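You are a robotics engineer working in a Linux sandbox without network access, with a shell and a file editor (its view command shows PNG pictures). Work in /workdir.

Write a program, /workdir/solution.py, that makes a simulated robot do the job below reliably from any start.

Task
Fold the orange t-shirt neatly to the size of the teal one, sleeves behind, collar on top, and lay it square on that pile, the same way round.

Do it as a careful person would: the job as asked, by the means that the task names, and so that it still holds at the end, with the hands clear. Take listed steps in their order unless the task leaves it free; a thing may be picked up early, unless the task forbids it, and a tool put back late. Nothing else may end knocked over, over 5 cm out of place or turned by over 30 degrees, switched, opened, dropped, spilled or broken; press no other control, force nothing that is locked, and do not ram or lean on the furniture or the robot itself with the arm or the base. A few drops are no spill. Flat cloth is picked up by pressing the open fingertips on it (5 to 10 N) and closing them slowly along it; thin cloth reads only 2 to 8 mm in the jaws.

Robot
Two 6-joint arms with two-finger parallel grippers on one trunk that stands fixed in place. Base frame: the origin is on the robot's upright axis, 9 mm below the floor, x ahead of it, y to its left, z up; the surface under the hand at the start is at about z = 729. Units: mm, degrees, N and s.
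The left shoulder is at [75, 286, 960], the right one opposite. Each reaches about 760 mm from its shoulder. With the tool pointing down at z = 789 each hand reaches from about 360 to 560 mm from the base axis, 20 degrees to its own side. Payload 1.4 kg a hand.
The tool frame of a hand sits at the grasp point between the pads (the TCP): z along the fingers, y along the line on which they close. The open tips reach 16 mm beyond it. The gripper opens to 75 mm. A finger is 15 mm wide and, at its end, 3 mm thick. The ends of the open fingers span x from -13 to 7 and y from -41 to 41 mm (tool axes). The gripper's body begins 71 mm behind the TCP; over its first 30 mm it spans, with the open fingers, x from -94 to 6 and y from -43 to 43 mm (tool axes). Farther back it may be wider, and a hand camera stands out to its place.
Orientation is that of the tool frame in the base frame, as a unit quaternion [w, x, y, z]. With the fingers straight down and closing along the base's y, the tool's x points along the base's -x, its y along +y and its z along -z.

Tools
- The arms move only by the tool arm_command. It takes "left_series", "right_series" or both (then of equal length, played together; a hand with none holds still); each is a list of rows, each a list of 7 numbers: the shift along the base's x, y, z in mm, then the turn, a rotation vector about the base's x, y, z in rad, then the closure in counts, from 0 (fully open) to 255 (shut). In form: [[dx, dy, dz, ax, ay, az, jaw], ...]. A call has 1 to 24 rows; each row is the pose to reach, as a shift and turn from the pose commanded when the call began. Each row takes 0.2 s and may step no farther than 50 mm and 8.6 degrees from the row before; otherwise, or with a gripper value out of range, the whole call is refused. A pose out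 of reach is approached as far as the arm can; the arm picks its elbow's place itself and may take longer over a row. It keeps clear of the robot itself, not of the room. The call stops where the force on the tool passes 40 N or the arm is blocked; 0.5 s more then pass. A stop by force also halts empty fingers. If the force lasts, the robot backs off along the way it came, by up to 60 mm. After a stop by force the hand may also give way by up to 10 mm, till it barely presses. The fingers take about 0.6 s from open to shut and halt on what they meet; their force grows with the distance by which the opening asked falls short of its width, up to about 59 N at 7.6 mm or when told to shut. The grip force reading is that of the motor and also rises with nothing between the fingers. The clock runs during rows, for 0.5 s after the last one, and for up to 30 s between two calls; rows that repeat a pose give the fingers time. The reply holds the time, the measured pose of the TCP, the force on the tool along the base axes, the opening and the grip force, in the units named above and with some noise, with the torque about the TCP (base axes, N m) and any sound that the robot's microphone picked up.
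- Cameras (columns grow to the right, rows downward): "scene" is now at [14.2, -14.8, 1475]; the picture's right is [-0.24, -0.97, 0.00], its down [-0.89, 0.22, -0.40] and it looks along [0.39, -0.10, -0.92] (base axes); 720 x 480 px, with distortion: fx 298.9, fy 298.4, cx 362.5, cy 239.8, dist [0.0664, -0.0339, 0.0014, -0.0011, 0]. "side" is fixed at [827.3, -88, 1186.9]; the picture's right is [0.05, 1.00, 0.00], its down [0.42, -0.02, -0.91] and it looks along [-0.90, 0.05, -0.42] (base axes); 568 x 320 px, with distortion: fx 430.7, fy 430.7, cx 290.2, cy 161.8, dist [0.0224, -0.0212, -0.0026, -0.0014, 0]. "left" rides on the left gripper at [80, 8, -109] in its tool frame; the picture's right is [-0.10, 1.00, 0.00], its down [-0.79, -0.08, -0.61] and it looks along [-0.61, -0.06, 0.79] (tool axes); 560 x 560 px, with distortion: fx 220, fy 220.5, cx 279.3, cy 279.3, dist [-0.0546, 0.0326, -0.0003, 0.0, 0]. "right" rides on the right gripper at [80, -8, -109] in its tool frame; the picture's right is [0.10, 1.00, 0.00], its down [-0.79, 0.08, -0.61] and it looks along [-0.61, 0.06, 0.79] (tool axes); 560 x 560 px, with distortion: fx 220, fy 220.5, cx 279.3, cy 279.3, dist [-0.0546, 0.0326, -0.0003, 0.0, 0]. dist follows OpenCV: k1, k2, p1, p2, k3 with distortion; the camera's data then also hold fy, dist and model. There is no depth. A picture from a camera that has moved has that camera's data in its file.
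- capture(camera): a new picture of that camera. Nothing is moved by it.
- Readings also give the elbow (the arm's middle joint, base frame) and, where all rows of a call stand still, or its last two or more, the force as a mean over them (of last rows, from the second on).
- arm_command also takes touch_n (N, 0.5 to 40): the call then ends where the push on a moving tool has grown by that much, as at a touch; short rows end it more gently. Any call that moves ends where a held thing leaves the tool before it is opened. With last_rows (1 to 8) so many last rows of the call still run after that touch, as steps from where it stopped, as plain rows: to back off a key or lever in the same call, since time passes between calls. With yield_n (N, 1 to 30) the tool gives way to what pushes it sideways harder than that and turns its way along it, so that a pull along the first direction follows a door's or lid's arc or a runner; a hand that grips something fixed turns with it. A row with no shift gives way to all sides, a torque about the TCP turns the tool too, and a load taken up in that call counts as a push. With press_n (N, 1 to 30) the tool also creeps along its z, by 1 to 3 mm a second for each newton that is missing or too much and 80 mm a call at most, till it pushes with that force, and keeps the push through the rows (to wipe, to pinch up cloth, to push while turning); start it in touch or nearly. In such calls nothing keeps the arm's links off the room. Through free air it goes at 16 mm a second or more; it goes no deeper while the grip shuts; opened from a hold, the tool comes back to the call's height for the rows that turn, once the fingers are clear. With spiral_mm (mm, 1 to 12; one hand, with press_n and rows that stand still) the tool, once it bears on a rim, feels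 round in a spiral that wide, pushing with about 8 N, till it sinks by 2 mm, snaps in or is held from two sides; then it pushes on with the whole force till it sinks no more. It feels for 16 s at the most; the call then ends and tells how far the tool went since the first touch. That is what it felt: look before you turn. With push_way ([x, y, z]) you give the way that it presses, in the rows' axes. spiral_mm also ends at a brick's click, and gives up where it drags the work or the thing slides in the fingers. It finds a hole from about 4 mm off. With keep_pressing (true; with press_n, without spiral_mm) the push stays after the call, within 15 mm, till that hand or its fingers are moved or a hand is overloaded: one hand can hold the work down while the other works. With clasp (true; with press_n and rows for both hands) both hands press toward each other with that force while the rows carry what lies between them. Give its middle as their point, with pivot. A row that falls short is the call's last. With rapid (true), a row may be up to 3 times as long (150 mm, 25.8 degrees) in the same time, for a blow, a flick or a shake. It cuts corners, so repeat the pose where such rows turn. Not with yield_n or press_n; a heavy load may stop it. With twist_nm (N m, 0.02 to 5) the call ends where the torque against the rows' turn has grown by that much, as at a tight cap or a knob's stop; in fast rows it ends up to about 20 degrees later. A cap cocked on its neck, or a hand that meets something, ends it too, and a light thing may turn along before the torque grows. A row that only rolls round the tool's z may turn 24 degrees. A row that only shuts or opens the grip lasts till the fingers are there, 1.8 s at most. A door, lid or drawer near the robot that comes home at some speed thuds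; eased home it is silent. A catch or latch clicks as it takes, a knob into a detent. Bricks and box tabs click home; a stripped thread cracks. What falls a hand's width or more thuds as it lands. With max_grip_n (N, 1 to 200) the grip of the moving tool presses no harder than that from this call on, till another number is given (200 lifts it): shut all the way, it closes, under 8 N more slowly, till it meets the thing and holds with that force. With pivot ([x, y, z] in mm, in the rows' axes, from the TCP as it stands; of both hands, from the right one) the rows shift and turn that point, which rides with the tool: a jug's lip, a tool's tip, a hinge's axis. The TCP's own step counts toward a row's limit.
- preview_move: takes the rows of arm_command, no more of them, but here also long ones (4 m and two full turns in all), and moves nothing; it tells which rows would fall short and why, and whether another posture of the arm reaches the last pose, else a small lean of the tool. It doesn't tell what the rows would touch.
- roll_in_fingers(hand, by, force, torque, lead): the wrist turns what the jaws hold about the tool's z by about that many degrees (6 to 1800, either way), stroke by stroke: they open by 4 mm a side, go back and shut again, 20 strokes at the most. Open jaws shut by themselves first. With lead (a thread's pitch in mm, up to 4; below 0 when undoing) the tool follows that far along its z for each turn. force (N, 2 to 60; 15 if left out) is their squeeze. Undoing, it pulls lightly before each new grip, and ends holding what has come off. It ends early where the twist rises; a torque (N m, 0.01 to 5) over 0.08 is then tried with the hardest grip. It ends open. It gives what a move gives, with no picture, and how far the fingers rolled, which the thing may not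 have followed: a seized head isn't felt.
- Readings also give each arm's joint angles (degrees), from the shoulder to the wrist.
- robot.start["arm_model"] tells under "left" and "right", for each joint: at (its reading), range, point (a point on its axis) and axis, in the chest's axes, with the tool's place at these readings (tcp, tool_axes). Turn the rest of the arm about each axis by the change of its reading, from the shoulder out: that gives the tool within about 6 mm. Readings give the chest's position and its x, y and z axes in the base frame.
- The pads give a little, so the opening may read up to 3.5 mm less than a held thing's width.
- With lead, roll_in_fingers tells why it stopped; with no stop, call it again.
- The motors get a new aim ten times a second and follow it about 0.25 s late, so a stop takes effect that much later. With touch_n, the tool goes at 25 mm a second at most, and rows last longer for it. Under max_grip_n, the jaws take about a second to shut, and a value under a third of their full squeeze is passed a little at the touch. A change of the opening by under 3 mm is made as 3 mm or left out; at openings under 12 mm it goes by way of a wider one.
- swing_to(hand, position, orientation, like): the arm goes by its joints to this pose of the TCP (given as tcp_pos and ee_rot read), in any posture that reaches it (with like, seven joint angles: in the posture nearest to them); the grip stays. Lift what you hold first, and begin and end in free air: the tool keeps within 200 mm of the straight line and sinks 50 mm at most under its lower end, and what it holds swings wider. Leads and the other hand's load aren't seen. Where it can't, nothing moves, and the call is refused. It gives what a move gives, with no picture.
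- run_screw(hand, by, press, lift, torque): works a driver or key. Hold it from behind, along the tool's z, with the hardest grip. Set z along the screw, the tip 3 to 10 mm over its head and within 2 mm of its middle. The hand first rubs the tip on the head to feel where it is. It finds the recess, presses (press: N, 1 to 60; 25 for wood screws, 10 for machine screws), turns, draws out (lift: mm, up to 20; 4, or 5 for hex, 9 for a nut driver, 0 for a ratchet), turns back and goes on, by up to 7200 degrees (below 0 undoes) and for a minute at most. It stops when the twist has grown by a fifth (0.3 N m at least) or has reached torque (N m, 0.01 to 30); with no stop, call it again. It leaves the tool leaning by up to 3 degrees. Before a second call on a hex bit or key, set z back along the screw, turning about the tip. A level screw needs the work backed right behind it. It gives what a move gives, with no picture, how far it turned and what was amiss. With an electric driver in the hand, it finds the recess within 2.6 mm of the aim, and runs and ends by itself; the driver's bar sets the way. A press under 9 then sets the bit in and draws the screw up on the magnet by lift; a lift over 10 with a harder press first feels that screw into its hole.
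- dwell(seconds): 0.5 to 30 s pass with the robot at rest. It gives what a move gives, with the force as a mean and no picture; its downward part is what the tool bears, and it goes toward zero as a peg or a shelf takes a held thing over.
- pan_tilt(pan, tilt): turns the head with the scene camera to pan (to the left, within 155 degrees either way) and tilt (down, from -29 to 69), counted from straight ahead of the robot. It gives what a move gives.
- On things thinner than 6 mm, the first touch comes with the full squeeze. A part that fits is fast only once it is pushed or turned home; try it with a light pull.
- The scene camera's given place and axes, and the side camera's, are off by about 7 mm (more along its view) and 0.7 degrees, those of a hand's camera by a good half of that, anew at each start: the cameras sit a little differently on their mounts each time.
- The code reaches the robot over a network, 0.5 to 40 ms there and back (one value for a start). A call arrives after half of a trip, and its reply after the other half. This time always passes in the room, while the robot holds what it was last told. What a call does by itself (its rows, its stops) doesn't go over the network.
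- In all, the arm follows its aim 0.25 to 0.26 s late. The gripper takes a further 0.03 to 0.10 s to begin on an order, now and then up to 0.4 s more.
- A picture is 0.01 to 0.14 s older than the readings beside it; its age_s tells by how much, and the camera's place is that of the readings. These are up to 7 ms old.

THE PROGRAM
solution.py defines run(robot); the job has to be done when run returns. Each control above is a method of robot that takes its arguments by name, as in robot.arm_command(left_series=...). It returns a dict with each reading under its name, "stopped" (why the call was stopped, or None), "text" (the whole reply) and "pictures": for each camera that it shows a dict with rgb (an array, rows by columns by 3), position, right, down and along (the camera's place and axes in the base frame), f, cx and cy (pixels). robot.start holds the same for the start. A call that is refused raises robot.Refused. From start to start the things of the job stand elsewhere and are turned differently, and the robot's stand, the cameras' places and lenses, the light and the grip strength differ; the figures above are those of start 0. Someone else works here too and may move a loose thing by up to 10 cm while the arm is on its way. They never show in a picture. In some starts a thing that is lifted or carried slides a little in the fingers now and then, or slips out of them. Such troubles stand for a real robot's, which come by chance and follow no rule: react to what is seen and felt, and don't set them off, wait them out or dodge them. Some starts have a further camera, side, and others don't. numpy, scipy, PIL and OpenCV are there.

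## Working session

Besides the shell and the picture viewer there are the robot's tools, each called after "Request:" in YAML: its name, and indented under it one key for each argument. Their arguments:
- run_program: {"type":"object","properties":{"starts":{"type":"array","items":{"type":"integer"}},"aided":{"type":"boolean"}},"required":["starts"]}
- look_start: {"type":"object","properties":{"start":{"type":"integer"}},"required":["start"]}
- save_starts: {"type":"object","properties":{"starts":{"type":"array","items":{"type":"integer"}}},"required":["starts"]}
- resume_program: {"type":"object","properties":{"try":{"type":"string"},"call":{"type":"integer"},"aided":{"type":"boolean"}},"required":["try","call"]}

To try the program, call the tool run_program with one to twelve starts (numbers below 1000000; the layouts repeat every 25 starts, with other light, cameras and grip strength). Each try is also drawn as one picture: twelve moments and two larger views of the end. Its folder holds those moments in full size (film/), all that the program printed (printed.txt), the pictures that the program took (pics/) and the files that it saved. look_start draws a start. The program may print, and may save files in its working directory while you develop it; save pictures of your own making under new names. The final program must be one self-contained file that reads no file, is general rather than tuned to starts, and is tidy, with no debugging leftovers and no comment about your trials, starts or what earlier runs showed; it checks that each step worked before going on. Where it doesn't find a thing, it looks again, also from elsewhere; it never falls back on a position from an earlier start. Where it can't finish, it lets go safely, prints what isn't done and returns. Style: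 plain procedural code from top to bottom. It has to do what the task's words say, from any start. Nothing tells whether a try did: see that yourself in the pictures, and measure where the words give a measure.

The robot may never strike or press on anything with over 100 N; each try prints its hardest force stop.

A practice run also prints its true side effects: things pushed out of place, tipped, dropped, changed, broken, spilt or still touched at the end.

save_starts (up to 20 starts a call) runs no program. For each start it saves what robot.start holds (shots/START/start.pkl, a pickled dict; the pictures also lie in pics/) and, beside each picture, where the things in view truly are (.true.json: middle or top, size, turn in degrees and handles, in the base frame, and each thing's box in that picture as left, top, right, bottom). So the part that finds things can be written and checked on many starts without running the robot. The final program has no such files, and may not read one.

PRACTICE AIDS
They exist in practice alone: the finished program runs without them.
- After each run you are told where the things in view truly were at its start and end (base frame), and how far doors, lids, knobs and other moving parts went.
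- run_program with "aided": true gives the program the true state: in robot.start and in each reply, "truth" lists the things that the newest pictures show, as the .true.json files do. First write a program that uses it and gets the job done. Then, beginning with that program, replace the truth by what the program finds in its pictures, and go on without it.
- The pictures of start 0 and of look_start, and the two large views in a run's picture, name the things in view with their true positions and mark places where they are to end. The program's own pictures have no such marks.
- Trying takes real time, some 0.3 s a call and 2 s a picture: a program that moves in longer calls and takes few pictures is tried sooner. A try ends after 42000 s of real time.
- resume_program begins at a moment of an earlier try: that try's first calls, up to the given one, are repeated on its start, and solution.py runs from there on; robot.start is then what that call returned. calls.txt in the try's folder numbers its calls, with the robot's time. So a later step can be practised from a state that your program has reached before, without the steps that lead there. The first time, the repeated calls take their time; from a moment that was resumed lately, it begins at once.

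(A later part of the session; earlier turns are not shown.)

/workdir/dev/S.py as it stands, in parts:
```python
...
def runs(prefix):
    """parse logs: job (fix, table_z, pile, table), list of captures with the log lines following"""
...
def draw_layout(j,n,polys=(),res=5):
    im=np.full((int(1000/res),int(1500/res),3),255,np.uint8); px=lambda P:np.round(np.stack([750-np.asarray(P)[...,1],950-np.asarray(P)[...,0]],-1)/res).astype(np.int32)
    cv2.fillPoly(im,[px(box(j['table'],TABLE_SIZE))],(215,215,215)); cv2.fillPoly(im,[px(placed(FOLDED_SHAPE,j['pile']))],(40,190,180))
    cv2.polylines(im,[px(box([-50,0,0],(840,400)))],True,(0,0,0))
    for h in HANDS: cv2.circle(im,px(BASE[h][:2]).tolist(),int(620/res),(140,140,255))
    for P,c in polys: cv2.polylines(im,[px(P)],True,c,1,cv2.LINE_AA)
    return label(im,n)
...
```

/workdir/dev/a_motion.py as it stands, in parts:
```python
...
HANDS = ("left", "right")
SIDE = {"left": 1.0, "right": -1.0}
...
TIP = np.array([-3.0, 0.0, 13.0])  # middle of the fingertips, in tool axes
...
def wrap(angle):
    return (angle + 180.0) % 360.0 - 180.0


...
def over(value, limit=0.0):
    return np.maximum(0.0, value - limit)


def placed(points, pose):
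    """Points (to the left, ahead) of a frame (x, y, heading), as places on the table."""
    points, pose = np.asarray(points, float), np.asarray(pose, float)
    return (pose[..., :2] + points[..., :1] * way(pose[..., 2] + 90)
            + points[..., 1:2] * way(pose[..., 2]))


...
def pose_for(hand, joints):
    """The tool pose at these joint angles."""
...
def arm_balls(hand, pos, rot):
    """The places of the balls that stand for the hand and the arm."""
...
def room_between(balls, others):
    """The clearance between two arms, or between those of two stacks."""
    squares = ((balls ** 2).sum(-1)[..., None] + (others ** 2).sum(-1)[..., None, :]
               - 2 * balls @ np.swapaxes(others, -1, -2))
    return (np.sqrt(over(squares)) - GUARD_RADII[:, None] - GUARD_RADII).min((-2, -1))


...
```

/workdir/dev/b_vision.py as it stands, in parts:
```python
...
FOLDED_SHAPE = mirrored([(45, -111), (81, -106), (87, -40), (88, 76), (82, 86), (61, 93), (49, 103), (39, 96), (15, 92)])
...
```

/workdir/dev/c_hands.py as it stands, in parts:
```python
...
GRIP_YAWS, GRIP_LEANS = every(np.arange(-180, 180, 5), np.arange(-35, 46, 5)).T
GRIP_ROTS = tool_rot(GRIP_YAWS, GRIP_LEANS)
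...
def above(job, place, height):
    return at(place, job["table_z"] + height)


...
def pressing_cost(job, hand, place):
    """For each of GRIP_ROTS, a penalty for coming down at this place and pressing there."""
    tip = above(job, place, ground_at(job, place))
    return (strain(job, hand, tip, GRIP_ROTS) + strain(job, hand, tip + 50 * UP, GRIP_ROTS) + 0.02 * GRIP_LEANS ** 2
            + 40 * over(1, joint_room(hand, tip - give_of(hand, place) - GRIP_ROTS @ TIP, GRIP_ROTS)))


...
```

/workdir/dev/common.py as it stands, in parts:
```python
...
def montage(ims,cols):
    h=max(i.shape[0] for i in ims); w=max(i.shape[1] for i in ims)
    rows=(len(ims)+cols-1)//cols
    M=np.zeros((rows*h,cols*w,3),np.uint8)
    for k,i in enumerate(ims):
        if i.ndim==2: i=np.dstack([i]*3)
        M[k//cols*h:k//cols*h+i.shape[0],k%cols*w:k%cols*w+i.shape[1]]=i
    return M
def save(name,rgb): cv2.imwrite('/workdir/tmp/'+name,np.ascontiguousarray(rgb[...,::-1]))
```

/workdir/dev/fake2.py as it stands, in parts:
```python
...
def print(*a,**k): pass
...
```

```bash
cd /workdir/dev; cat pl.py sum.py lg.sh S.py steps.py seq.py; python3 sum.py 035; nproc; free -g
```

```text
"""pl.py RUN names cols [starts] [size]: plan views of the PLAN/CLOSE/end pictures with these names"""
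from S import *
names=sys.argv[2].split(','); cols=int(sys.argv[3]); N=int(sys.argv[5]) if len(sys.argv)>5 else 1500//cols; ims=[]
for r in sys.argv[1].split(','):
  for j in runs(r):
    if len(sys.argv)>4 and sys.argv[4] and j['n'] not in eval(sys.argv[4]): continue
    for c in j['caps']:
        for l in c['lines']:
            w=l.split()
            if len(w)>2 and w[0] in('PLAN','CLOSE','STEP') and w[1] in names:
                v=nums(l); H=150 if w[0]!='PLAN' or w[1] in('packet','top') else 250; z=v[3] if w[0]=='CLOSE' else 56 if w[1] in('end','top') else 10
                im=plan(pic(j,c),v[:3],(H,H),2*H/N,j['table_z']+z)[:N,:N].copy(); q=lambda v:tuple((N/2+np.array(v)*N/2/H).astype(int).tolist())
                if H==150: cv2.rectangle(im,q((-92,-111)),q((92,111)),(0,0,255))
                if w[1] in('collar','neck'): cv2.circle(im,q((0,-100)),2,(0,0,255))
                ims.append(label(im,'%d '%j['n']+l[len(w[0])+1:l.index('[')].replace('collar ','')))
save('m.png',montage(ims[:48],cols))
"""sum.py RUN: one compact line of events per start"""
import sys,glob,re
for d in sorted(glob.glob(f'/workdir/runs/{sys.argv[1]}*'),key=lambda d:int(d.split('start')[1])):
    out=[]; t=''; n=''
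    for l in open(d+'/log.txt'):
        l=l.rstrip(); m=re.match(r'#(\d+) t([\d.]+)',l)
        if m: n,t=m.groups()
        if l.startswith('>> '):
            a={'spread_by_corners':'spread','take_by_hem':'HEM','lay_open':'','fold_first_side':'S1@'+n,'fold_second_side':'S2@'+n,'fold_in_half':'H4@'+n,'slide':'sl','draw_onto_pile':'T@'+n}.get(l[3:],l[3:])
            if a: out.append(a)
        elif l.startswith('<< pinch') and l.endswith('False'): out.append('miss')
        elif l.startswith('<< lift_taut'): out.append(l.split()[-1])
        elif l.startswith('PLAN collar'): out.append('('+l[12:l.index('[')].strip()+')')
        elif l.startswith('PILE MOVED folded teal'): out.append('PM'+n)
        elif l.startswith(('BAD','OK','Not done')): out.append(l[:60])
        elif 'Error' in l or 'Refused' in l: out.append(l[:80])
        elif '!!' in l: out.append('!'+('lean' if 'leant' in l else 'body' if "robot's body" in l else 'reach' if 'out of reach' in l else l[l.index('!!')+3:][:30])+n)
    print(d.split('start')[1],'t'+t,*out)
#!/bin/bash
# lg.sh RUN START FROM TO
awk -v a=$3 -v b=$4 '/^#[0-9]/{n=substr($1,2)+0} n>=a&&n<=b' /workdir/runs/$1_start$2/log.txt | grep -v -E "capture|swing|MOVED folded blue" | sed -E 's/([0-9]{2})\.[0-9]+/\1/g; s/ +/ /g; s/out of reach, approached as far as the arm can//; s/arm_c //' | cut -c1-${5:-230}
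import glob,pickle,json,sys
from common import montage,save,loadpic
for f in sorted(glob.glob('/workdir/dev/[a-f]_*.py')): exec(compile(open(f).read(),f,'exec'))
np.set_printoptions(precision=1,suppress=True,linewidth=200)
def surveys():
    for d in sorted(glob.glob('/workdir/runs/015_*'),key=lambda d:int(d.split('start')[1])):
        s=pickle.load(open(d+'/survey.pkl','rb')); s['n']=int(d.split('start')[1]); s['T']={t['name']:t for t in s['truth']}
        s['table']=s['T']['orange t-shirt']['own_corners'][2][2]-1; s['p']=corrected(s['pic'],s['fix']); yield s
def upright(im,sc=1): return cv2.resize(np.ascontiguousarray(im.transpose(1,0,2)[::-1,::-1]).clip(0,255).astype(np.uint8),None,fx=sc,fy=sc,interpolation=cv2.INTER_AREA)
def cells(P): return np.round((np.asarray(P)-CORNER)/CELL).astype(np.int32)
def label(im,t): cv2.putText(im,str(t),(3,14),0,0.5,(255,255,0),3); cv2.putText(im,str(t),(3,14),0,0.5,(0,0,0),1); return im
import os
if os.path.exists('/workdir/tmp/m.png'): os.remove('/workdir/tmp/m.png')
import re
def runs(prefix):
    """parse logs: job (fix, table_z, pile, table), list of captures with the log lines following"""
    for d in sorted(glob.glob(f'/workdir/runs/{prefix}*'),key=lambda d:(d.split('_start')[0],int(d.split('start')[1]))):
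        if not os.path.exists(d+'/log.txt'): continue
        fs=[f for f in sorted(glob.glob(d+'/pics/*.png')) if not os.path.basename(f).startswith('000')]
        if not glob.glob(d+'/pics/000_*'): fs=fs[len(fs)-len(re.findall(r'^#\d+ capture',open(d+'/log.txt').read(),re.M)):]
        caps=[]; job={'n':int(d.split('start')[1]),'dir':d,'caps':caps,'camera_fix':np.zeros(6),'table_z':725.}
        for l in open(d+'/log.txt'):
            l=l.rstrip()
            if re.match(r'#\d+ capture',l):
                t=l.split(' ',3)[3] if len(l.split(' ',3))>3 else ''
                caps.append({'f':fs[len(caps)] if len(caps)<len(fs) else None,'truth':eval(t) if t.strip() else None,'lines':[],'call':int(l.split()[0][1:])})
            elif l.startswith(('None ','SURVEY ')):
                v=[float(x) for x in re.findall(r'-?\d+\.?\d*',l)]
                job.update(table_z=v[0],pile=np.array(v[1:4]),table=np.array(v[4:7]),camera_fix=np.array(v[7:13]))
            elif caps: caps[-1]['lines'].append(l)
        job['steps']=[c for c in caps if any(l.startswith('STEP') for l in c['lines'])]
        yield job
def pic(job,c): return corrected(loadpic(c['f']),job['camera_fix']) if 'scene' in c['f'] else loadpic(c['f'])
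def plan(p,pose,half,res,z):
    u=np.arange(half[0],-half[0],-res); v=np.arange(half[1],-half[1],-res)
    return resample(p,placed(np.dstack(np.meshgrid(u,v)),pose),z).clip(0,255).astype(np.uint8)
def box(pose,size): return placed(np.array([[1,1],[1,-1],[-1,-1],[-1,1]])*np.array(size)/2,pose)
def draw_layout(j,n,polys=(),res=5):
    im=np.full((int(1000/res),int(1500/res),3),255,np.uint8); px=lambda P:np.round(np.stack([750-np.asarray(P)[...,1],950-np.asarray(P)[...,0]],-1)/res).astype(np.int32)
    cv2.fillPoly(im,[px(box(j['table'],TABLE_SIZE))],(215,215,215)); cv2.fillPoly(im,[px(placed(FOLDED_SHAPE,j['pile']))],(40,190,180))
    cv2.polylines(im,[px(box([-50,0,0],(840,400)))],True,(0,0,0))
    for h in HANDS: cv2.circle(im,px(BASE[h][:2]).tolist(),int(620/res),(140,140,255))
    for P,c in polys: cv2.polylines(im,[px(P)],True,c,1,cv2.LINE_AA)
    return label(im,n)
def nums(l): return np.array([float(x) for x in re.findall(r'-?\d+\.?\d*',l[l.index('['):])])
def tag(c,t):
    for l in c['lines']:
        if l.startswith(t): return l
from S import *
pre=sys.argv[1]; only=eval(sys.argv[2]) if len(sys.argv)>2 else None; res=float(sys.argv[3]) if len(sys.argv)>3 else 4.5
sl=eval('np.s_[%s]'%sys.argv[4]) if len(sys.argv)>4 else np.s_[1:]
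rows=[]
for j in runs(pre):
    if only and j['n'] not in only: continue
    r=[]
    for k,c in list(enumerate(j['steps']))[sl]:
        p=pic(j,c); o=find_shirt(j,p); m=(o.min(0)+o.max(0))/2 if o is not None else np.array([450,0.])
        act=[l[3:].replace('spread_by_','') for l in c['lines'] if l.startswith('>>')]
        r.append(label(plan(p,np.r_[m,0],(300,300),res,j['table_z']+6),'%d.%d %s'%(j['n'],k,act[0][:8] if act else '')))
    rows.append(r)
n=max(map(len,rows)); cols=int(sys.argv[5]) if len(sys.argv)>5 else n
save('m.png',montage([i for r in rows for i in r+[np.zeros((1,1,3),np.uint8)]*((-len(r))%min(cols,n))],cols))
"""seq.py RUNS [tags] [cols] [starts]: crops of the pictures tagged SEQ / CLOSE / STEP end"""
from S import *
tags=sys.argv[2].split(',') if len(sys.argv)>2 else ['SEQ','CLOSE','STEP end']; ims=[]; N=1500//(int(sys.argv[3]) if len(sys.argv)>3 else 5)
def crop(p,t=None):
    if t:
        P=np.array(t[0]+[t[1]]); c=(P.min(0)+P.max(0))/2; c[2]=(P[:,2].min()+t[3])/2; x,y=project(p,[c])[0]; s=p['f']*max(380,1.25*np.ptp(P,axis=0).max())/((c-p['position'])@p['along'])
        return cv2.warpAffine(p['rgb'],np.array([[N/s,0,N/2-N/s*x],[0,N/s,N/2-N/s*y]]),(N,N),flags=cv2.INTER_CUBIC)
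    m=is_orange(p['rgb'].astype(float))&(p['rgb'][...,0]>1.22*p['rgb'][...,1])&(p['rgb'][...,0]>1.9*p['rgb'][...,2]); lab,n=ndimage.label(ndimage.binary_opening(m,np.ones((3,3))))
    if not n: return cv2.resize(p['rgb'],(N,N))
    y,x=np.nonzero(lab==1+np.argmax(np.bincount(lab.ravel())[1:])); s=max(np.ptp(x),np.ptp(y),90)*1.25
    return cv2.warpAffine(p['rgb'],np.array([[N/s,0,N/2-N/s*(x.min()+x.max())/2],[0,N/s,N/2-N/s*(y.min()+y.max())/2]]),(N,N),flags=cv2.INTER_CUBIC)
for r in sys.argv[1].split(','):
  for j in runs(r):
    if len(sys.argv)>4 and j['n'] not in eval(sys.argv[4]): continue
    for c in j['caps']:
        for t in tags:
            l=tag(c,t)
            if not l: continue
            if t=='CLOSE' or t=='STEP end':
                v=nums(l); im=plan(pic(j,c),v[:3],(160,160),320/N,j['table_z']+(v[3] if t=='CLOSE' else 60)); q=lambda v:tuple((np.array(v)*N/320).astype(int).tolist())
                cv2.rectangle(im,q((160-92,160-111)),q((160+92,160+111)),(0,0,255)); ims.append(label(im,r+'/%d '%j['n']+l[:l.index('[')][5:]))
            elif t=='PLAN':
                v=nums(l); ims.append(label(plan(pic(j,c),v[:3],(235,235),470/N,j['table_z']+12),'%d '%j['n']+l[5:l.index('[')]))
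            else: ims.append(label(crop(pic(j,c),c['truth']),'%d '%j['n']+l[:30]))
save('m.png',montage(ims,int(sys.argv[3]) if len(sys.argv)>3 else 5))
0 t317.5 spread 417 HEM 294 (115 w55 m0.51) (65 w60 m0.39) (74 w84 m0.23) HEM 303 (57 w80 m0.28) (51 w82 m0.29) (28 w109 m0.80) S1@97 S2@114 H4@123 sl sl T@144
1 t224.2 spread 414 HEM 292 (60 w60 m0.56) (74 w59 m0.37) (55 w72 m0.23) HEM miss HEM 292 (56 w94 m0.26) (45 w83 m0.11) (42 w97 m0.25)
3 t328.9 spread 434 HEM 290 (89 w28 m0.41) (73 w31 m0.33) (80 w75 m0.23) HEM miss HEM 300 (71 w79 m0.27) (69 w82 m0.25) (22 w107 m0.79) S1@108 S2@125 H4@134 sl sl T@155 PM160
4 t193.2 spread 241 HEM 198 spread draw_nearer spread 464 spread 471
7 t280.9 spread 449 HEM 293 (24 w107 m0.82) S1@64 S2@81 H4@90 sl !reach101 sl sl sl sl sl AttributeError: 'NoneType' object has no attribute 'mean'
9 t185.8 spread 418 HEM 295 (21 w97 m0.79) change_hands HEM PM77 313 (40 w103 m0.75) S1@84 PM88 !stopped in row 5 (left hand): 95 set_down
12 t197.2 spread 420 PM53 HEM miss spread 419 HEM 212 !reach90 spread 411 PM103
14 t206.3 spread 259 HEM 255 (134 w-0 m0.19) (174 w-4 m0.34) (164 w37 m0.37) HEM 224 spread 479
17 t159.7 spread miss spread 216 !body57 spread miss spread miss spread 266 !reach87 !reach89
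20 t308.6 spread 468 HEM 291 (35 w94 m0.72) S1@68 S2@85 H4@94 sl !lean101 sl PM112 PM113 sl PM117 sl sl sl T@135 !reach139 miss T@143 !reach147 miss T@151 !reach155 miss
21 t172.1 spread 456 HEM 223 spread 499 spread 529
22 t201.2 spread 424 HEM 294 (97 w41 m0.48) (92 w46 m0.47) (59 w64 m0.23) HEM 269 (144 w53 m0.21) (128 w62 m0.19) (67 w77 m0.33)
2
               total        used        free      shared  buff/cache   available
Mem:               3           0           3           0           0           3
Swap:              0           0           0
```

```bash
cd /workdir/dev; python3 pl.py 035 S1,S2,slid,packet,T 7 "[0,3,7,20]" 170
```

```text
(no output)
```

View /workdir/tmp/m.png

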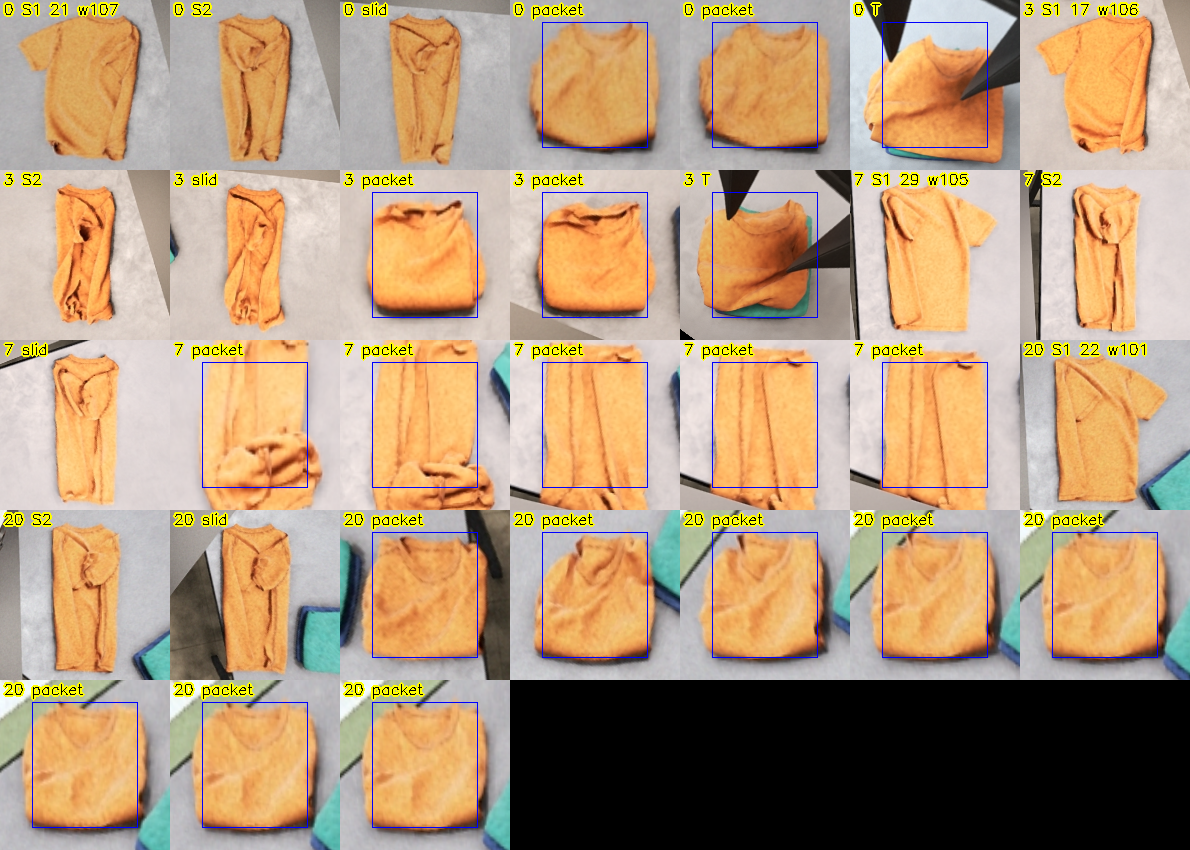

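```bash
cd /workdir/dev; cat p1.py fake2.py f2.sh lay.py; cat > l1.py <<'E'
from S import *
L=pickle.load(open('layouts.pkl','rb'))
print(type(L), (list(L.items()) if isinstance(L,dict) else L)[0])
E
python3 l1.py; ./lg.sh 035 21 36 64 200
```

```text
from S import *
import time
L=pickle.load(open('layouts.pkl','rb')); ims=[]
only=eval(sys.argv[1]) if len(sys.argv)>1 else range(25)
for n in range(25):
    j=L[n]; out=[]
    for hands in (HANDS,HANDS[::-1]):
        t=time.time(); c,side,a,b=plan_lays(j,hands); t=time.time()-t
        strip=np.r_[placed([-side*230,90],b),b[2]-side*95]
        g=plan_half_fold(j,strip,dict(zip(hands[::-side],STRIP_MARKS)))
        out.append('%4.0f %2d %s %s H %s'%(c,side,a,b,g))
        F=np.array([(-230,0),(200,40),(170,290),(0,270),(-165,350),(-240,150)])*[side,1]
        if n in only: ims.append(draw_layout(j,'%d %.0f'%(n,c),[(placed(F,b),(255,100,0)),(placed([(-170,0),(170,0),(170,-120),(0,-265),(-170,-120)],a),(0,150,0)),(placed([(-92,-20),(0,0),(92,-20),(92,-440),(-92,-440)],g),(0,0,255))],res=6))
    print('%2d'%n,*out,sep=' | ')
print(t)
save('m.png',montage(ims,6))
"""dry run of the folding steps on a kinematic robot with synthetic outlines"""
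exec(open('S.py').read())
L=pickle.load(open('layouts.pkl','rb')); _print=print
def print(*a,**k): pass
class R:
    def __init__(r): r.p={h:(*pose_for(h,[SIDE[h]*62,0,100,70,0,0]),32) for h in HANDS}; r.reset()
    def reset(r): r.room=999; r.lim=99; r.dev=0
    def rep(r):
        d={'text':'','stopped':None}
        for h,(p,Rm,g) in r.p.items():
            x,y,z,w=Rotation.from_matrix(Rm).as_quat(); d.update({h+'_tcp_pos':p,h+'_ee_rot':[w,x,y,z],h+'_grip_width':max(g,2)})
        return d
    def arm_command(r,rapid=False,**k):
        B={h:arm_balls(h,*r.p[h][:2]) for h in HANDS}
        for h in HANDS:
            if h+'_series' in k:
                rows=np.array(k[h+'_series']); p,Rm,g=r.p[h]; Rs=Rotation.from_rotvec(rows[:,3:6]).as_matrix()@Rm
                r.lim=min(r.lim,joint_room(h,p+rows[:,:3],Rs).min()); B[h]=arm_balls(h,p+rows[:,:3],Rs); r.p[h]=(p+rows[-1,:3],Rs[-1],75*(1-rows[-1,6]/255))
        r.room=min(r.room,room_between(*B.values()).min()); return r.rep()
def dense(P): P=np.asarray(P,float); return np.vstack([np.linspace(a,b,int(np.linalg.norm(a-b)/2)+2)[:-1] for a,b in zip(P,np.roll(P,-1,0))])
top=[(0,-12),(29,-9),(47,0),(62,-15)]; FULL=top+[(140,-40),(252,-93),(198,-177),(150,-172),(151,-428)]; NARROW=top+[(90,-23),(84,-428)]
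def shape(a,b): return np.vstack([a,np.array(b)[::-1]*[-1,1]])
W={}
look=lambda job:None; find_shirt=lambda *a:dense(placed(W['shape'],W['pose'])); look_again=lambda job,h=0:(find_shirt(),None)
_slide=slide
def slide(job,marks,poses): _slide(job,marks,poses); W['pose']=poses[-1]; W['n']+=1
_cg=choose_grips
def choose_grips(*a): r=_cg(*a); W['c'].append(int(r[0])); return r
_lg=let_go
def let_go(job,hands,*a): W['t']=[int(np.degrees(np.arccos(-.99999*job['aim'][h][1][2,2]))) for h in hands]; _lg(job,hands,*a)
def rep(n): _print('| %s c%s r%.0f j%.0f t%s'%(n,W['c'][:2],r.room,r.lim,W.get('t')),end=' '); r.reset(); W['c']=[]
for n in eval(sys.argv[1]):
  P={h:plan_lays(L[n],h) for h in (HANDS,HANDS[::-1])}
  for hands,(c,side,a,b) in P.items():
    if c>P[hands[::-1]][0]+150: continue
    r=R(); job=dict(L[n],robot=r,reply=r.rep(),aim=dict(r.p),adrift=set(),bite=12.); W.update(c=[],n=0); _print('%2d'%n,'ta'[hands!=HANDS],end=' ')
    grips=choose_grips(job,{h:(placed([s*145,-310],a),a[2]-s*45) for h,s in zip(hands,(1,-1))},.3)[1]; W['c']=[]
    for h in HANDS: r.p[h]=job['aim'][h]=stance_at(above(job,grips[h][0],220),grips[h][1],0)
    W.update(shape=shape(FULL,FULL),pose=a); fold_first_side(job,grips,hands,side,a,b); rep('S1')
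    W.update(shape=shape(*[FULL,NARROW][::side]),pose=np.r_[placed([-side*230,90],b),b[2]-side*95]); col=fold_second_side(job,hands,side,b); rep('S2')
    W.update(shape=shape(NARROW,NARROW)); f=fold_in_half(job,W['pose'][2],hands[::-side]); rep('H')
    if f is not None: W.update(shape=FOLDED_SHAPE,pose=f,n=0); lay_on_pile(job,f); rep('T%d'%W['n'])
    _print(flush=True)
#!/bin/bash
cd /workdir/dev; export OMP_NUM_THREADS=1; python3 fake2.py "$1[::2]" > /tmp/fa.txt 2>&1 & python3 fake2.py "$1[1::2]" > /tmp/fb.txt 2>&1; wait; if grep -q Traceback /tmp/fa.txt; then tail -8 /tmp/fa.txt; else cat /tmp/fa.txt /tmp/fb.txt | sed 's/, /,/g' | sort -n; fi
from S import *
from common import start
L={}
for s in surveys():
    j={'table_z':s['table']}; j['pile']=find_pile(j,s['p']); j['table']=find_table(j,s['p']); L[s['n']]=j
for j in list(runs('016'))+list(runs('017'))+list(runs('018')): L[j['n']]={k:j[k] for k in('table_z','pile','table')}
for n in range(25):
    if n not in L:
        p=start(n)['pictures']['scene']; p={k:np.array(v) if isinstance(v,list) else v for k,v in p.items()}; j={'table_z':721.}; j['pile']=find_pile(j,p)
        if j['pile'] is None:
            from common import truth
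            t=truth(n).get('folded teal t-shirt')
            if not t: continue
            j['pile']=np.r_[t['centre'][:2],t['yaw']+90]
        j['table']=find_table(j,p); L[n]=j
pickle.dump(L,open('layouts.pkl','wb'))
<class 'dict'> (0, {'table_z': 727.5762550846687, 'pile': array([ 389.4, -474.1,    1.1]), 'table': array([468.2, -83.4,  -1. ])})
#37 t36 n2 | l [306 133 863] F[ 0 0 -2] w74 | r [ 307 -132 864] F[ 0 1 -2] w74
#38 t38 n9 | l [183 538 992] F[ 0 -1 -3] w74 | r [ 187 -539 992] F[ 0 3 -3] w74
None 709 [ 457 -171 -3.56] [595 188 -4. ] [-0.04 1.19 -6.15 0.71 0.82 -0.21]
STEP
>> spread_by_corners
#41 t43 n12 | l [450 362 859] F[-6 0 0] w33 | r [433 167 860] F[-1 0 0] w34
#42 t44 n3 | l [457 363 752] F[0 0 2] w33 | r [434 171 750] F[2 4 1] w34
#43 t46 n5 | l [454 363 727] F[5 2 8] w33 | r [438 177 739] F[ 2 5 10] w34
#44 t47 n1 | l [450 362 727] F[2 1 8] w1.8 | r [441 176 738] F[-1 1 8] w2.1
<< pinch l [453. 360.] yaw-40 lean0 r [442. 172.] yaw25 lean30 True
#45 t50 n12 | l [ 450 92 1198] F[-5 4 -7] w1.8 | r [ 448 -89 1192] F[5 4 6] w2.1
#46 t52 n5 | l [ 451 110 1190] F[ 3 -2 4] w1.8 | r [ 450 -105 1190] F[3 2 4] w2.1
#47 t54 n5 | l [ 450 129 1191] F[ 1 -1 1] w1.8 | r [ 450 -128 1191] F[4 3 5] w2.1
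#48 t56 n5 | l [ 450 149 1191] F[ 5 -4 7] w1.8 | r [ 450 -149 1190] F[2 1 2] w2.1
#49 t57 n5 | l [ 450 168 1191] F[ 3 -2 5] w1.8 | r [ 448 -168 1190] F[2 1 4] w2.1
#50 t59 n5 | l [ 449 188 1191] F[ 2 -2 2] w1.8 | r [ 450 -188 1189] F[-1 0 -4] w2.1
#51 t61 n5 | l [ 448 207 1191] F[ 3 -1 1] w1.8 | r [ 448 -207 1190] F[3 2 3] w2.1
#52 t63 n5 | l [ 449 224 1191] F[ 3 -2 3] w1.8 | r [ 448 -224 1192] F[-2 0 -6] w2.1
#53 t64 n5 | l [ 450 236 1191] F[ 6 -5 7] w1.8 | r [ 449 -236 1191] F[3 4 2] w2.1
<< lift_taut 456
>> lay_open
<< hanging_length 330
#55 t72 n21 | l [636 385 739] F[-12 -1 2] w1.8 | r [593 -60 739] F[-10 -2 2] w2.1
#56 t73 n1 | l [636 386 740] F[-3 0 1] w31 | r [595 -64 738] F[-3 0 1] w32
#57 t74 n5 | l [622 386 890] F[9 1 2] w31 | r [574 -75 880] F[-2 -1 -3] w32
#58 t77 n10 | l [187 541 995] F[4 4 3] w31 | r [ 188 -540 994] F[ 2 -4 2] w32
STEP
>> take_by_hem
#60 t84 n13 | l [374 -14 862] F[-6 3 -1] w34 | r [358 250 851] F[-3 -9 1] w35
#61 t86 n3 | l [378 -16 755] F[-1 -1 2] w34 | r [360 257 748] F[-4 -8 2] w32
#62 t88 n5 | l [376 -18 729] F[ 3 -1 8] w31 | r [367 267 743] F[-1 -5 8] w31
#63 t89 n1 | l [377 -18 729] F[0 2 8] w3.1 | r [367 266 743] F[-1 -1 8] w3.1
<< pinch r [369. 261.] yaw20 lean45 l [373. -9.] yaw70 lean-5 True
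#64 t95 n23 | l [ 450 121 1220] F[-5 0 -7] w2.8 | r [ 452 -129 1218] F[0 3 0] w2.4
<< lift_taut 223
>> lay_open
```

```bash
cd /workdir/dev; cat > l1.py <<'E'
from S import *
L=pickle.load(open('layouts.pkl','rb'))
for j in runs('035'): L[j['n']%25]={k:j[k] for k in('table_z','pile','table')}
pickle.dump(L,open('layouts.pkl','wb'))
ims=[]
for n in range(25):
    j=L[n]; p=j['pile']; print(n,p.round(),end=' | ')
    ims.append(draw_layout(j,n,[(placed([(0,0),(0,110)],p),(0,0,0)),(placed(FOLDED_SHAPE+[245,0],p),(255,120,0))],res=7))
save('m.png',montage(ims,5))
E
python3 l1.py
```

```text
0 [ 389. -473.    1.] | 1 [ 264. -281.  -30.] | 2 [ 357. -205.  -41.] | 3 [ 420. -388.   28.] | 4 [ 492. -516.  -17.] | 5 [ 436. -363.    9.] | 6 [ 368. -253.  -29.] | 7 [ 422. -334.   24.] | 8 [ 154. -408.  -29.] | 9 [ 260. -184.  -45.] | 10 [ 331. -461.  -55.] | 11 [ 314. -311.  -14.] | 12 [470. -75. -23.] | 13 [ 216. -333.  -12.] | 14 [ 447. -598.   26.] | 15 [ 510. -618.   31.] | 16 [678. -26.  20.] | 17 [ 313. -201.  -70.] | 18 [ 451. -297.  -30.] | 19 [715. 159.  34.] | 20 [657.  78.  35.] | 21 [ 458. -171.   -4.] | 22 [ 494. -418.   28.] | 23 [ 463. -459.  -20.] | 24 [ 262. -381.  -35.] | 
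```

View /workdir/tmp/m.png

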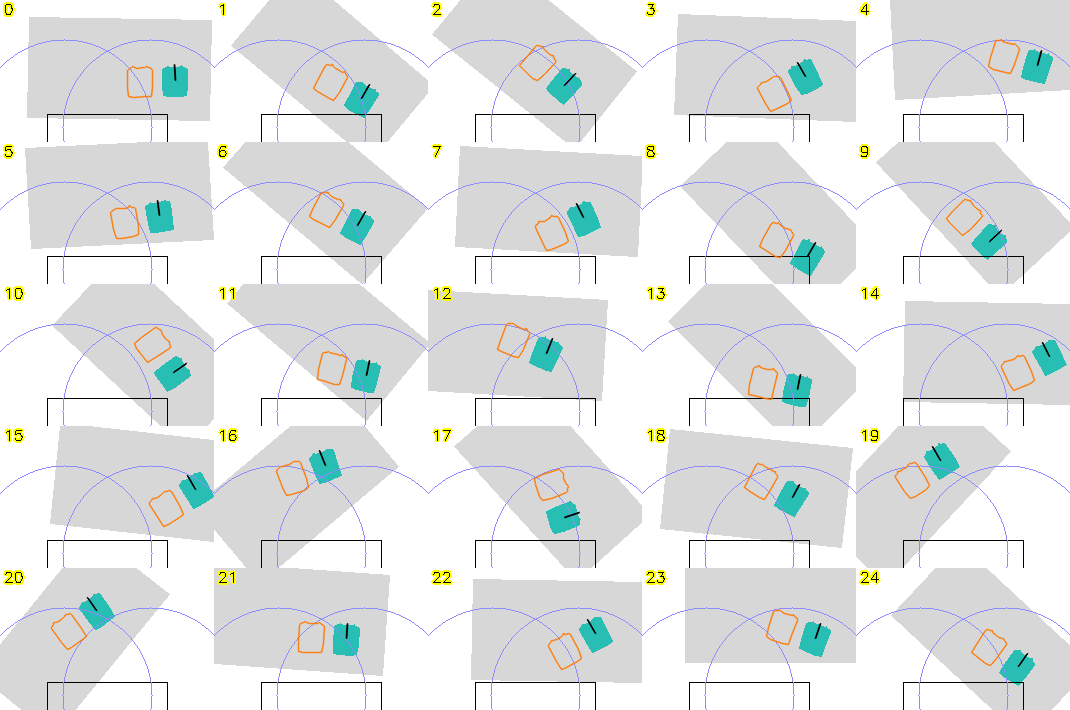

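```bash
cd /workdir/dev; ./lg.sh 035 7 94 104 330; echo; ./lg.sh 035 20 99 108 330; echo; ./lg.sh 035 9 84 96 260; ls /workdir/runs/035_start7; sed -n 100,102p /workdir/runs/035_start7/calls.txt | cut -c1-400
```

```text
#94 t175 n8 | l [334 157 857] F[ 1 2 -3] w75 | r [567 66 862] F[6 4 1] w75
#95 t178 n11 | l [187 538 991] F[ 0 -2 -2] w75 | r [ 187 -540 996] F[ 1 1 -1] w75
PLAN slid [452 110 158] [257 188 158] [260. 180. 160.]
#97 t181 n12 | l [304 242 870] F[0 0 1] w33 | r [258 114 870] F[-4 -8 -1] w33
#98 t182 n3 | l [307 242 760] F[0 1 3] w33 | r [260 120 764] F[0 1 2] w33
#99 t184 n5 | l [307 238 740] F[0 1 6] w33 | r [260 120 749] F[ 0 2 15] w33
#100 t189 n1 | l [308 235 740] F[2 1 7] w2.2 | r [267 122 750] F[ 0 1 14] w5.8
<< pinch l [304. 237.] yaw70 lean-25 r [262. 120.] yaw70 lean15 True
#101 t191 n21 | l [306 236 750] F[ 0 0 -4] w2.0 | r [267 122 750] F[ 0 1 12] w5.8 !! right hand : row 1 (row 1: the arm would meet the other arm; short by 21 mm and 0.0 degrees)
#102 t192 n1 | l [307 236 750] F[ 0 0 -2] w20 | r [266 124 750] F[ 0 -1 12] w19
#103 t199 n24 | l [629 114 754] F[10 0 -3] w20 | r [577 -17 750] F[-9 -4 4] w19
#104 t200 n7 | l [693 84 781] F[ 1 0 -3] w20 | r [637 -57 757] F[-4 0 -2] w19

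#99 t184 n11 | l [187 539 991] F[1 1 0] w75 | r [ 187 -540 995] F[ 2 -4 2] w75
PLAN slid [387 33 127] [260 200 127] [260. 180. 130.]
#101 t188 n13 | l [333 214 859] F[-1 0 1] w34 | r [222 141 866] F[-1 0 2] w34 !! the right forearm leant on something, up to 4 N
#102 t189 n3 | l [334 213 753] F[-3 0 1] w34 | r [221 146 756] F[ 0 -1 2] w34
#103 t191 n5 | l [333 212 731] F[0 0 5] w34 | r [220 144 740] F[ 1 6 12] w34
#104 t193 n1 | l [332 208 731] F[-1 1 4] w1.7 | r [228 144 740] F[-1 -3 12] w1.9
<< pinch l [332. 209.] yaw35 lean-30 r [225. 145.] yaw75 lean10 True
#105 t198 n21 | l [549 -76 759] F[ 2 -2 0] w1.5 | r [ 453 -161 758] F[-5 0 1] w1.9
#106 t199 n1 | l [550 -76 759] F[-1 1 1] w19 | r [ 454 -162 758] F[-3 0 1] w19
#107 t201 n6 | l [ 576 -113 775] F[ 6 -4 -1] w19 | r [ 480 -205 786] F[-3 0 -2] w19
#108 t202 n1 | l [ 576 -114 776] F[ 6 -4 -3] w19 | r [ 480 -205 786] F[-1 0 -3] w19

#84 t144 n16 | l [736 144 948] F[-9 1 0] w2.0 | r [ 692 -150 962] F[-3 1 0] w1.0
PLAN collar 40 w103 m0.75 [550 68 158] [-51 -29] [420. 60. 170.] 1
>> fold_first_side
#86 t145 n1 | l [736 147 949] F[-3 0 1] w32
#87 t147 n4 | l [715 145 995] F[ 5 -1 1] w32
#88 t149 n11 | l [188 546 993] F[2 2 2] w32
PILE MOVED folded teal t-shirt [269, -179, 749] [267, -182, 749] -134 -133
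#89 t152 n8 | r [ 676 -180 848] F[4 1 0] w1.0
PLAN neck 50 w106 [553 48 147] [-50 -40 ]
#91 t155 n12 | l [440 -6 868] F[-10 6 -2] w32
#92 t156 n3 | l [444 -10 764] F[-3 3 1] w32
#93 t158 n5 | l [445 -11 737] F[ 5 -4 8] w32
#94 t163 n1 | l [447 -8 737] F[0 0 8] w1.4
<< pinch l [447. -8.] yaw-35 lean5 True
#95 t166 n14 | l [437 1 749] F[0 0 0] w0.7 | r [ 682 -178 870] F[1 2 1] w1.0 !! stopped in row 5 (left hand): the held thing left the tool; the commanded pose is now the measured one
>> set_down
#96 t167 n1 | r [ 681 -178 866] F[4 1 0] w32
calls.txt
film
film.png
log.txt
pics
printed.txt
solution.py
100 189.7 s arm_command
101 191.4 s arm_command
102 192.3 s arm_command
```

```bash
cd /workdir/dev; ./lg.sh 035 17 39 90 200 | grep -v " n5 .*119\| n1[0-9] \| n3 " | head -50
```

```text
None 714 [ 312 -201 -69] [ 572 -118 -48. ] [ 4.22 3.44 -3.88 -0.27 1.23 0.39]
STEP
>> spread_by_corners
#43 t44 n5 | l [687 59 731] F[ 7 -3 4] w33 | r [529 -17 736] F[6 1 7] w33
#44 t45 n1 | l [686 56 730] F[ 2 -1 5] w0.0 | r [536 -13 736] F[6 2 7] w3.2
#45 t46 n1 | l [687 58 730] F[-2 1 6] w32 | r [529 -15 735] F[2 0 7] w32
#46 t48 n6 | l [631 84 884] F[-2 1 -2] w32 | r [512 -34 894] F[11 4 0] w32
<< pinch r [525. -21.] yaw-75 lean-10 l [690. 55.] yaw-30 lean45 False
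STEP
>> spread_by_corners
#51 t59 n5 | l [512 112 739] F[ 3 0 12] w33 | r [563 -54 736] F[5 2 8] w35
#52 t65 n1 | l [516 109 739] F[1 0 9] w3.8 | r [564 -49 736] F[-1 1 7] w7.0
<< pinch r [564. -59.] yaw-5 lean20 l [510. 118.] yaw55 lean0 True
<< lift_taut 216
>> lay_open
<< hanging_length 320
#57 t78 n20 | l [320 180 739] F[ 3 -2 -4] w3.2 | r [296 -17 744] F[ 0 -1 1] w6.1 !! right hand : row 20 (row 20: the arm would meet the robot's body; short by 15 mm and 7.0 degrees)
#58 t80 n1 | l [320 179 739] F[ 0 -1 0] w32 | r [293 -21 744] F[-1 -2 2] w32
#59 t82 n5 | l [314 185 893] F[-1 0 -3] w32 | r [298 -12 898] F[-1 0 -1] w32
STEP
>> spread_by_corners
#64 t92 n5 | l [492 128 732] F[ 4 -3 9] w32 | r [304 -31 737] F[0 2 7] w31
#65 t97 n1 | l [490 129 731] F[-1 -1 8] w0.0 | r [307 -30 736] F[1 2 7] w5.1
#66 t99 n1 | l [491 129 733] F[0 0 1] w32 | r [307 -29 739] F[0 1 2] w32
#67 t101 n6 | l [482 136 888] F[-5 1 -2] w32 | r [305 -38 893] F[ 0 1 -1] w32
<< pinch r [288. -27.] yaw-255 lean0 l [490. 128.] yaw-100 lean0 False
STEP
>> spread_by_corners
#72 t111 n5 | l [488 136 732] F[ 3 -3 8] w33 | r [326 -43 736] F[0 2 9] w33
#73 t116 n1 | l [486 137 731] F[-1 -1 8] w0.0 | r [331 -40 736] F[-1 0 6] w5.4
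#74 t122 n1 | l [485 136 733] F[-2 1 0] w32 | r [328 -45 736] F[0 0 9] w32
#75 t124 n6 | l [477 142 889] F[-6 3 -2] w32 | r [322 -51 895] F[ 0 0 -3] w32
<< pinch r [309. -39.] yaw-230 lean0 l [487. 134.] yaw-90 lean0 False
STEP
>> spread_by_corners
#80 t134 n5 | l [482 139 732] F[ 3 -3 8] w34 | r [324 -46 736] F[0 3 8] w32
#81 t136 n1 | l [480 140 731] F[ 1 -2 8] w1.9 | r [329 -44 736] F[0 2 6] w4.2
<< pinch r [308. -44.] yaw-240 lean0 l [482. 139.] yaw-90 lean0 True
<< lift_taut 266
>> lay_open
<< hanging_length 460
#86 t152 n24 | l [547 6 748] F[-4 1 1] w1.6 | r [ 673 -229 750] F[-12 0 2] w3.8
#87 t152 n1 | l [560 13 746] F[-12 5 2] w1.6 | r [ 677 -227 746] F[-2 0 3] w3.8 !! right hand : row 1 (row 1: joint 6 at its end (1 is at the shoulder); short by 10 mm and 0.0 degrees)
#88 t153 n1 | l [557 17 744] F[-7 4 1] w31 | r [ 678 -230 742] F[ 3 0 -2] w31
#89 t155 n5 | l [543 28 833] F[-9 4 -1] w31 | r [ 668 -240 839] F[-4 0 2] w31 !! right hand : row 4 (row 4: joint 6 at its end (1 is at the shoulder); short by 13 mm and 0.0 degrees)
```

```bash
cd /workdir/dev; cat > h1.py <<'E'
from S import *
job={'table_z':722.,'pile':np.array([2000,0,0.]),'aim':{h:(*pose_for(h,[SIDE[h]*62,0,100,70,0,0]),32) for h in HANDS}}
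def cg(spots,margin):
    o={}
    for hand,(place,axis) in spots.items():
        tip=above(job,place,0)
        cost=pressing_cost(job,hand,place)+abs(wrap(2*(GRIP_YAWS+90-axis)))/2
        b=np.argsort(cost)[:150]; o[hand]=cost[b],b,arm_balls(hand,tip-GRIP_ROTS[b]@TIP,GRIP_ROTS[b])
    l,r=o.values(); room=room_between(l[2][:,None],r[2]); t=l[0][:,None]+r[0]+10*over(margin,room); i,k=np.unravel_index(t.argmin(),t.shape)
    return t.min(),[(int(GRIP_YAWS[q]),int(GRIP_LEANS[q])) for q in(l[1][i],r[1][k])]
for h in (180,165,150,135,120):
  print('heading',h)
  for x in (240,300,360):
    out=[]
    for y in (-120,-60,0,60,120,180,240):
        p=np.array([x,y,h]); c,g=cg({hd:(placed([u,-42],p),h) for hd,u in zip(HANDS,(-62,62))},22); out.append('%4.0f %s'%(c,str(g).replace(' ','').replace('),(','|')[2:-2].ljust(15)))
    print(x,*out)
E
python3 h1.py
```

```text
heading 180
240   25 -90,25|-90,-25    25 -90,25|-90,-25    35 -90,25|-80,-25    25 90,-25|90,25      25 90,-25|90,25      25 90,-25|90,25      25 90,-25|90,25   
300   25 -90,25|-90,-25    25 -90,25|-90,-25    30 -90,25|-85,-25    25 90,-25|90,25      25 90,-25|90,25      25 90,-25|90,25      25 90,-25|90,25   
360   25 -90,25|-90,-25    25 -90,25|-90,-25    26 -90,20|-90,-30    25 90,-25|90,25      25 90,-25|90,25      25 90,-25|90,25      26 90,-20|90,30   
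heading 165
240   25 -105,25|-105,-25   30 70,-25|75,25      25 75,-25|75,25      25 75,-25|75,25      25 75,-25|75,25      25 75,-25|75,25      25 75,-25|75,25   
300   25 -105,25|-105,-25   25 75,-25|75,25      25 75,-25|75,25      25 75,-25|75,25      25 75,-25|75,25      25 75,-25|75,25      25 75,-25|75,25   
360   25 75,-25|-105,-25   25 75,-25|75,25      25 75,-25|75,25      25 75,-25|75,25      25 75,-25|75,25      25 75,-25|75,25      25 75,-25|75,25   
heading 150
240   34 60,-35|65,15      34 60,-35|65,15      35 60,-25|70,25      35 60,-25|70,25      35 60,-25|70,25      35 60,-25|70,25      34 60,-35|65,15   
300   25 60,-25|60,25      25 60,-25|60,25      25 60,-25|60,25      25 60,-25|60,25      25 60,-25|60,25      25 60,-25|60,25      25 60,-25|60,25   
360   25 60,-25|60,25      25 60,-25|60,25      25 60,-25|60,25      25 60,-25|60,25      25 60,-25|60,25      25 60,-25|60,25      25 60,-25|60,25   
heading 135
240   58 45,-20|-85,-5     61 45,-30|80,20      61 45,-30|80,20      61 45,-30|80,20      61 45,-30|80,20      61 45,-30|80,20      61 45,-30|80,20   
300   26 45,-30|45,20      26 45,-30|45,20      26 45,-30|45,20      26 45,-30|45,20      26 45,-30|45,20      26 45,-30|45,20      26 45,-30|45,20   
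360   40 60,-25|45,25      30 50,-25|45,25      25 45,-25|45,25      25 45,-25|45,25      25 45,-25|45,25      25 45,-25|45,25      25 45,-25|45,25   
heading 120
240   90 30,-15|-75,-20    90 30,-15|-75,-20    97 30,-15|-70,-25    98 30,-20|-35,-35    98 30,-20|-35,-35    98 30,-20|-35,-35    98 30,-20|-35,-35 
300   70 45,-25|60,25      55 30,-25|60,25      51 30,-30|55,20      51 30,-30|55,20      51 30,-30|55,20      51 30,-30|55,20      51 30,-30|55,20   
360   56 65,-25|30,20      49 50,-15|30,35      36 40,-20|30,30      26 30,-20|30,30      25 30,-25|30,25      25 30,-25|30,25      25 30,-25|30,25   
```

```bash
cd /workdir/dev; python3 pl.py 035 S1,S2 4 "[0,7]" 360
```

```text
(no output)
```

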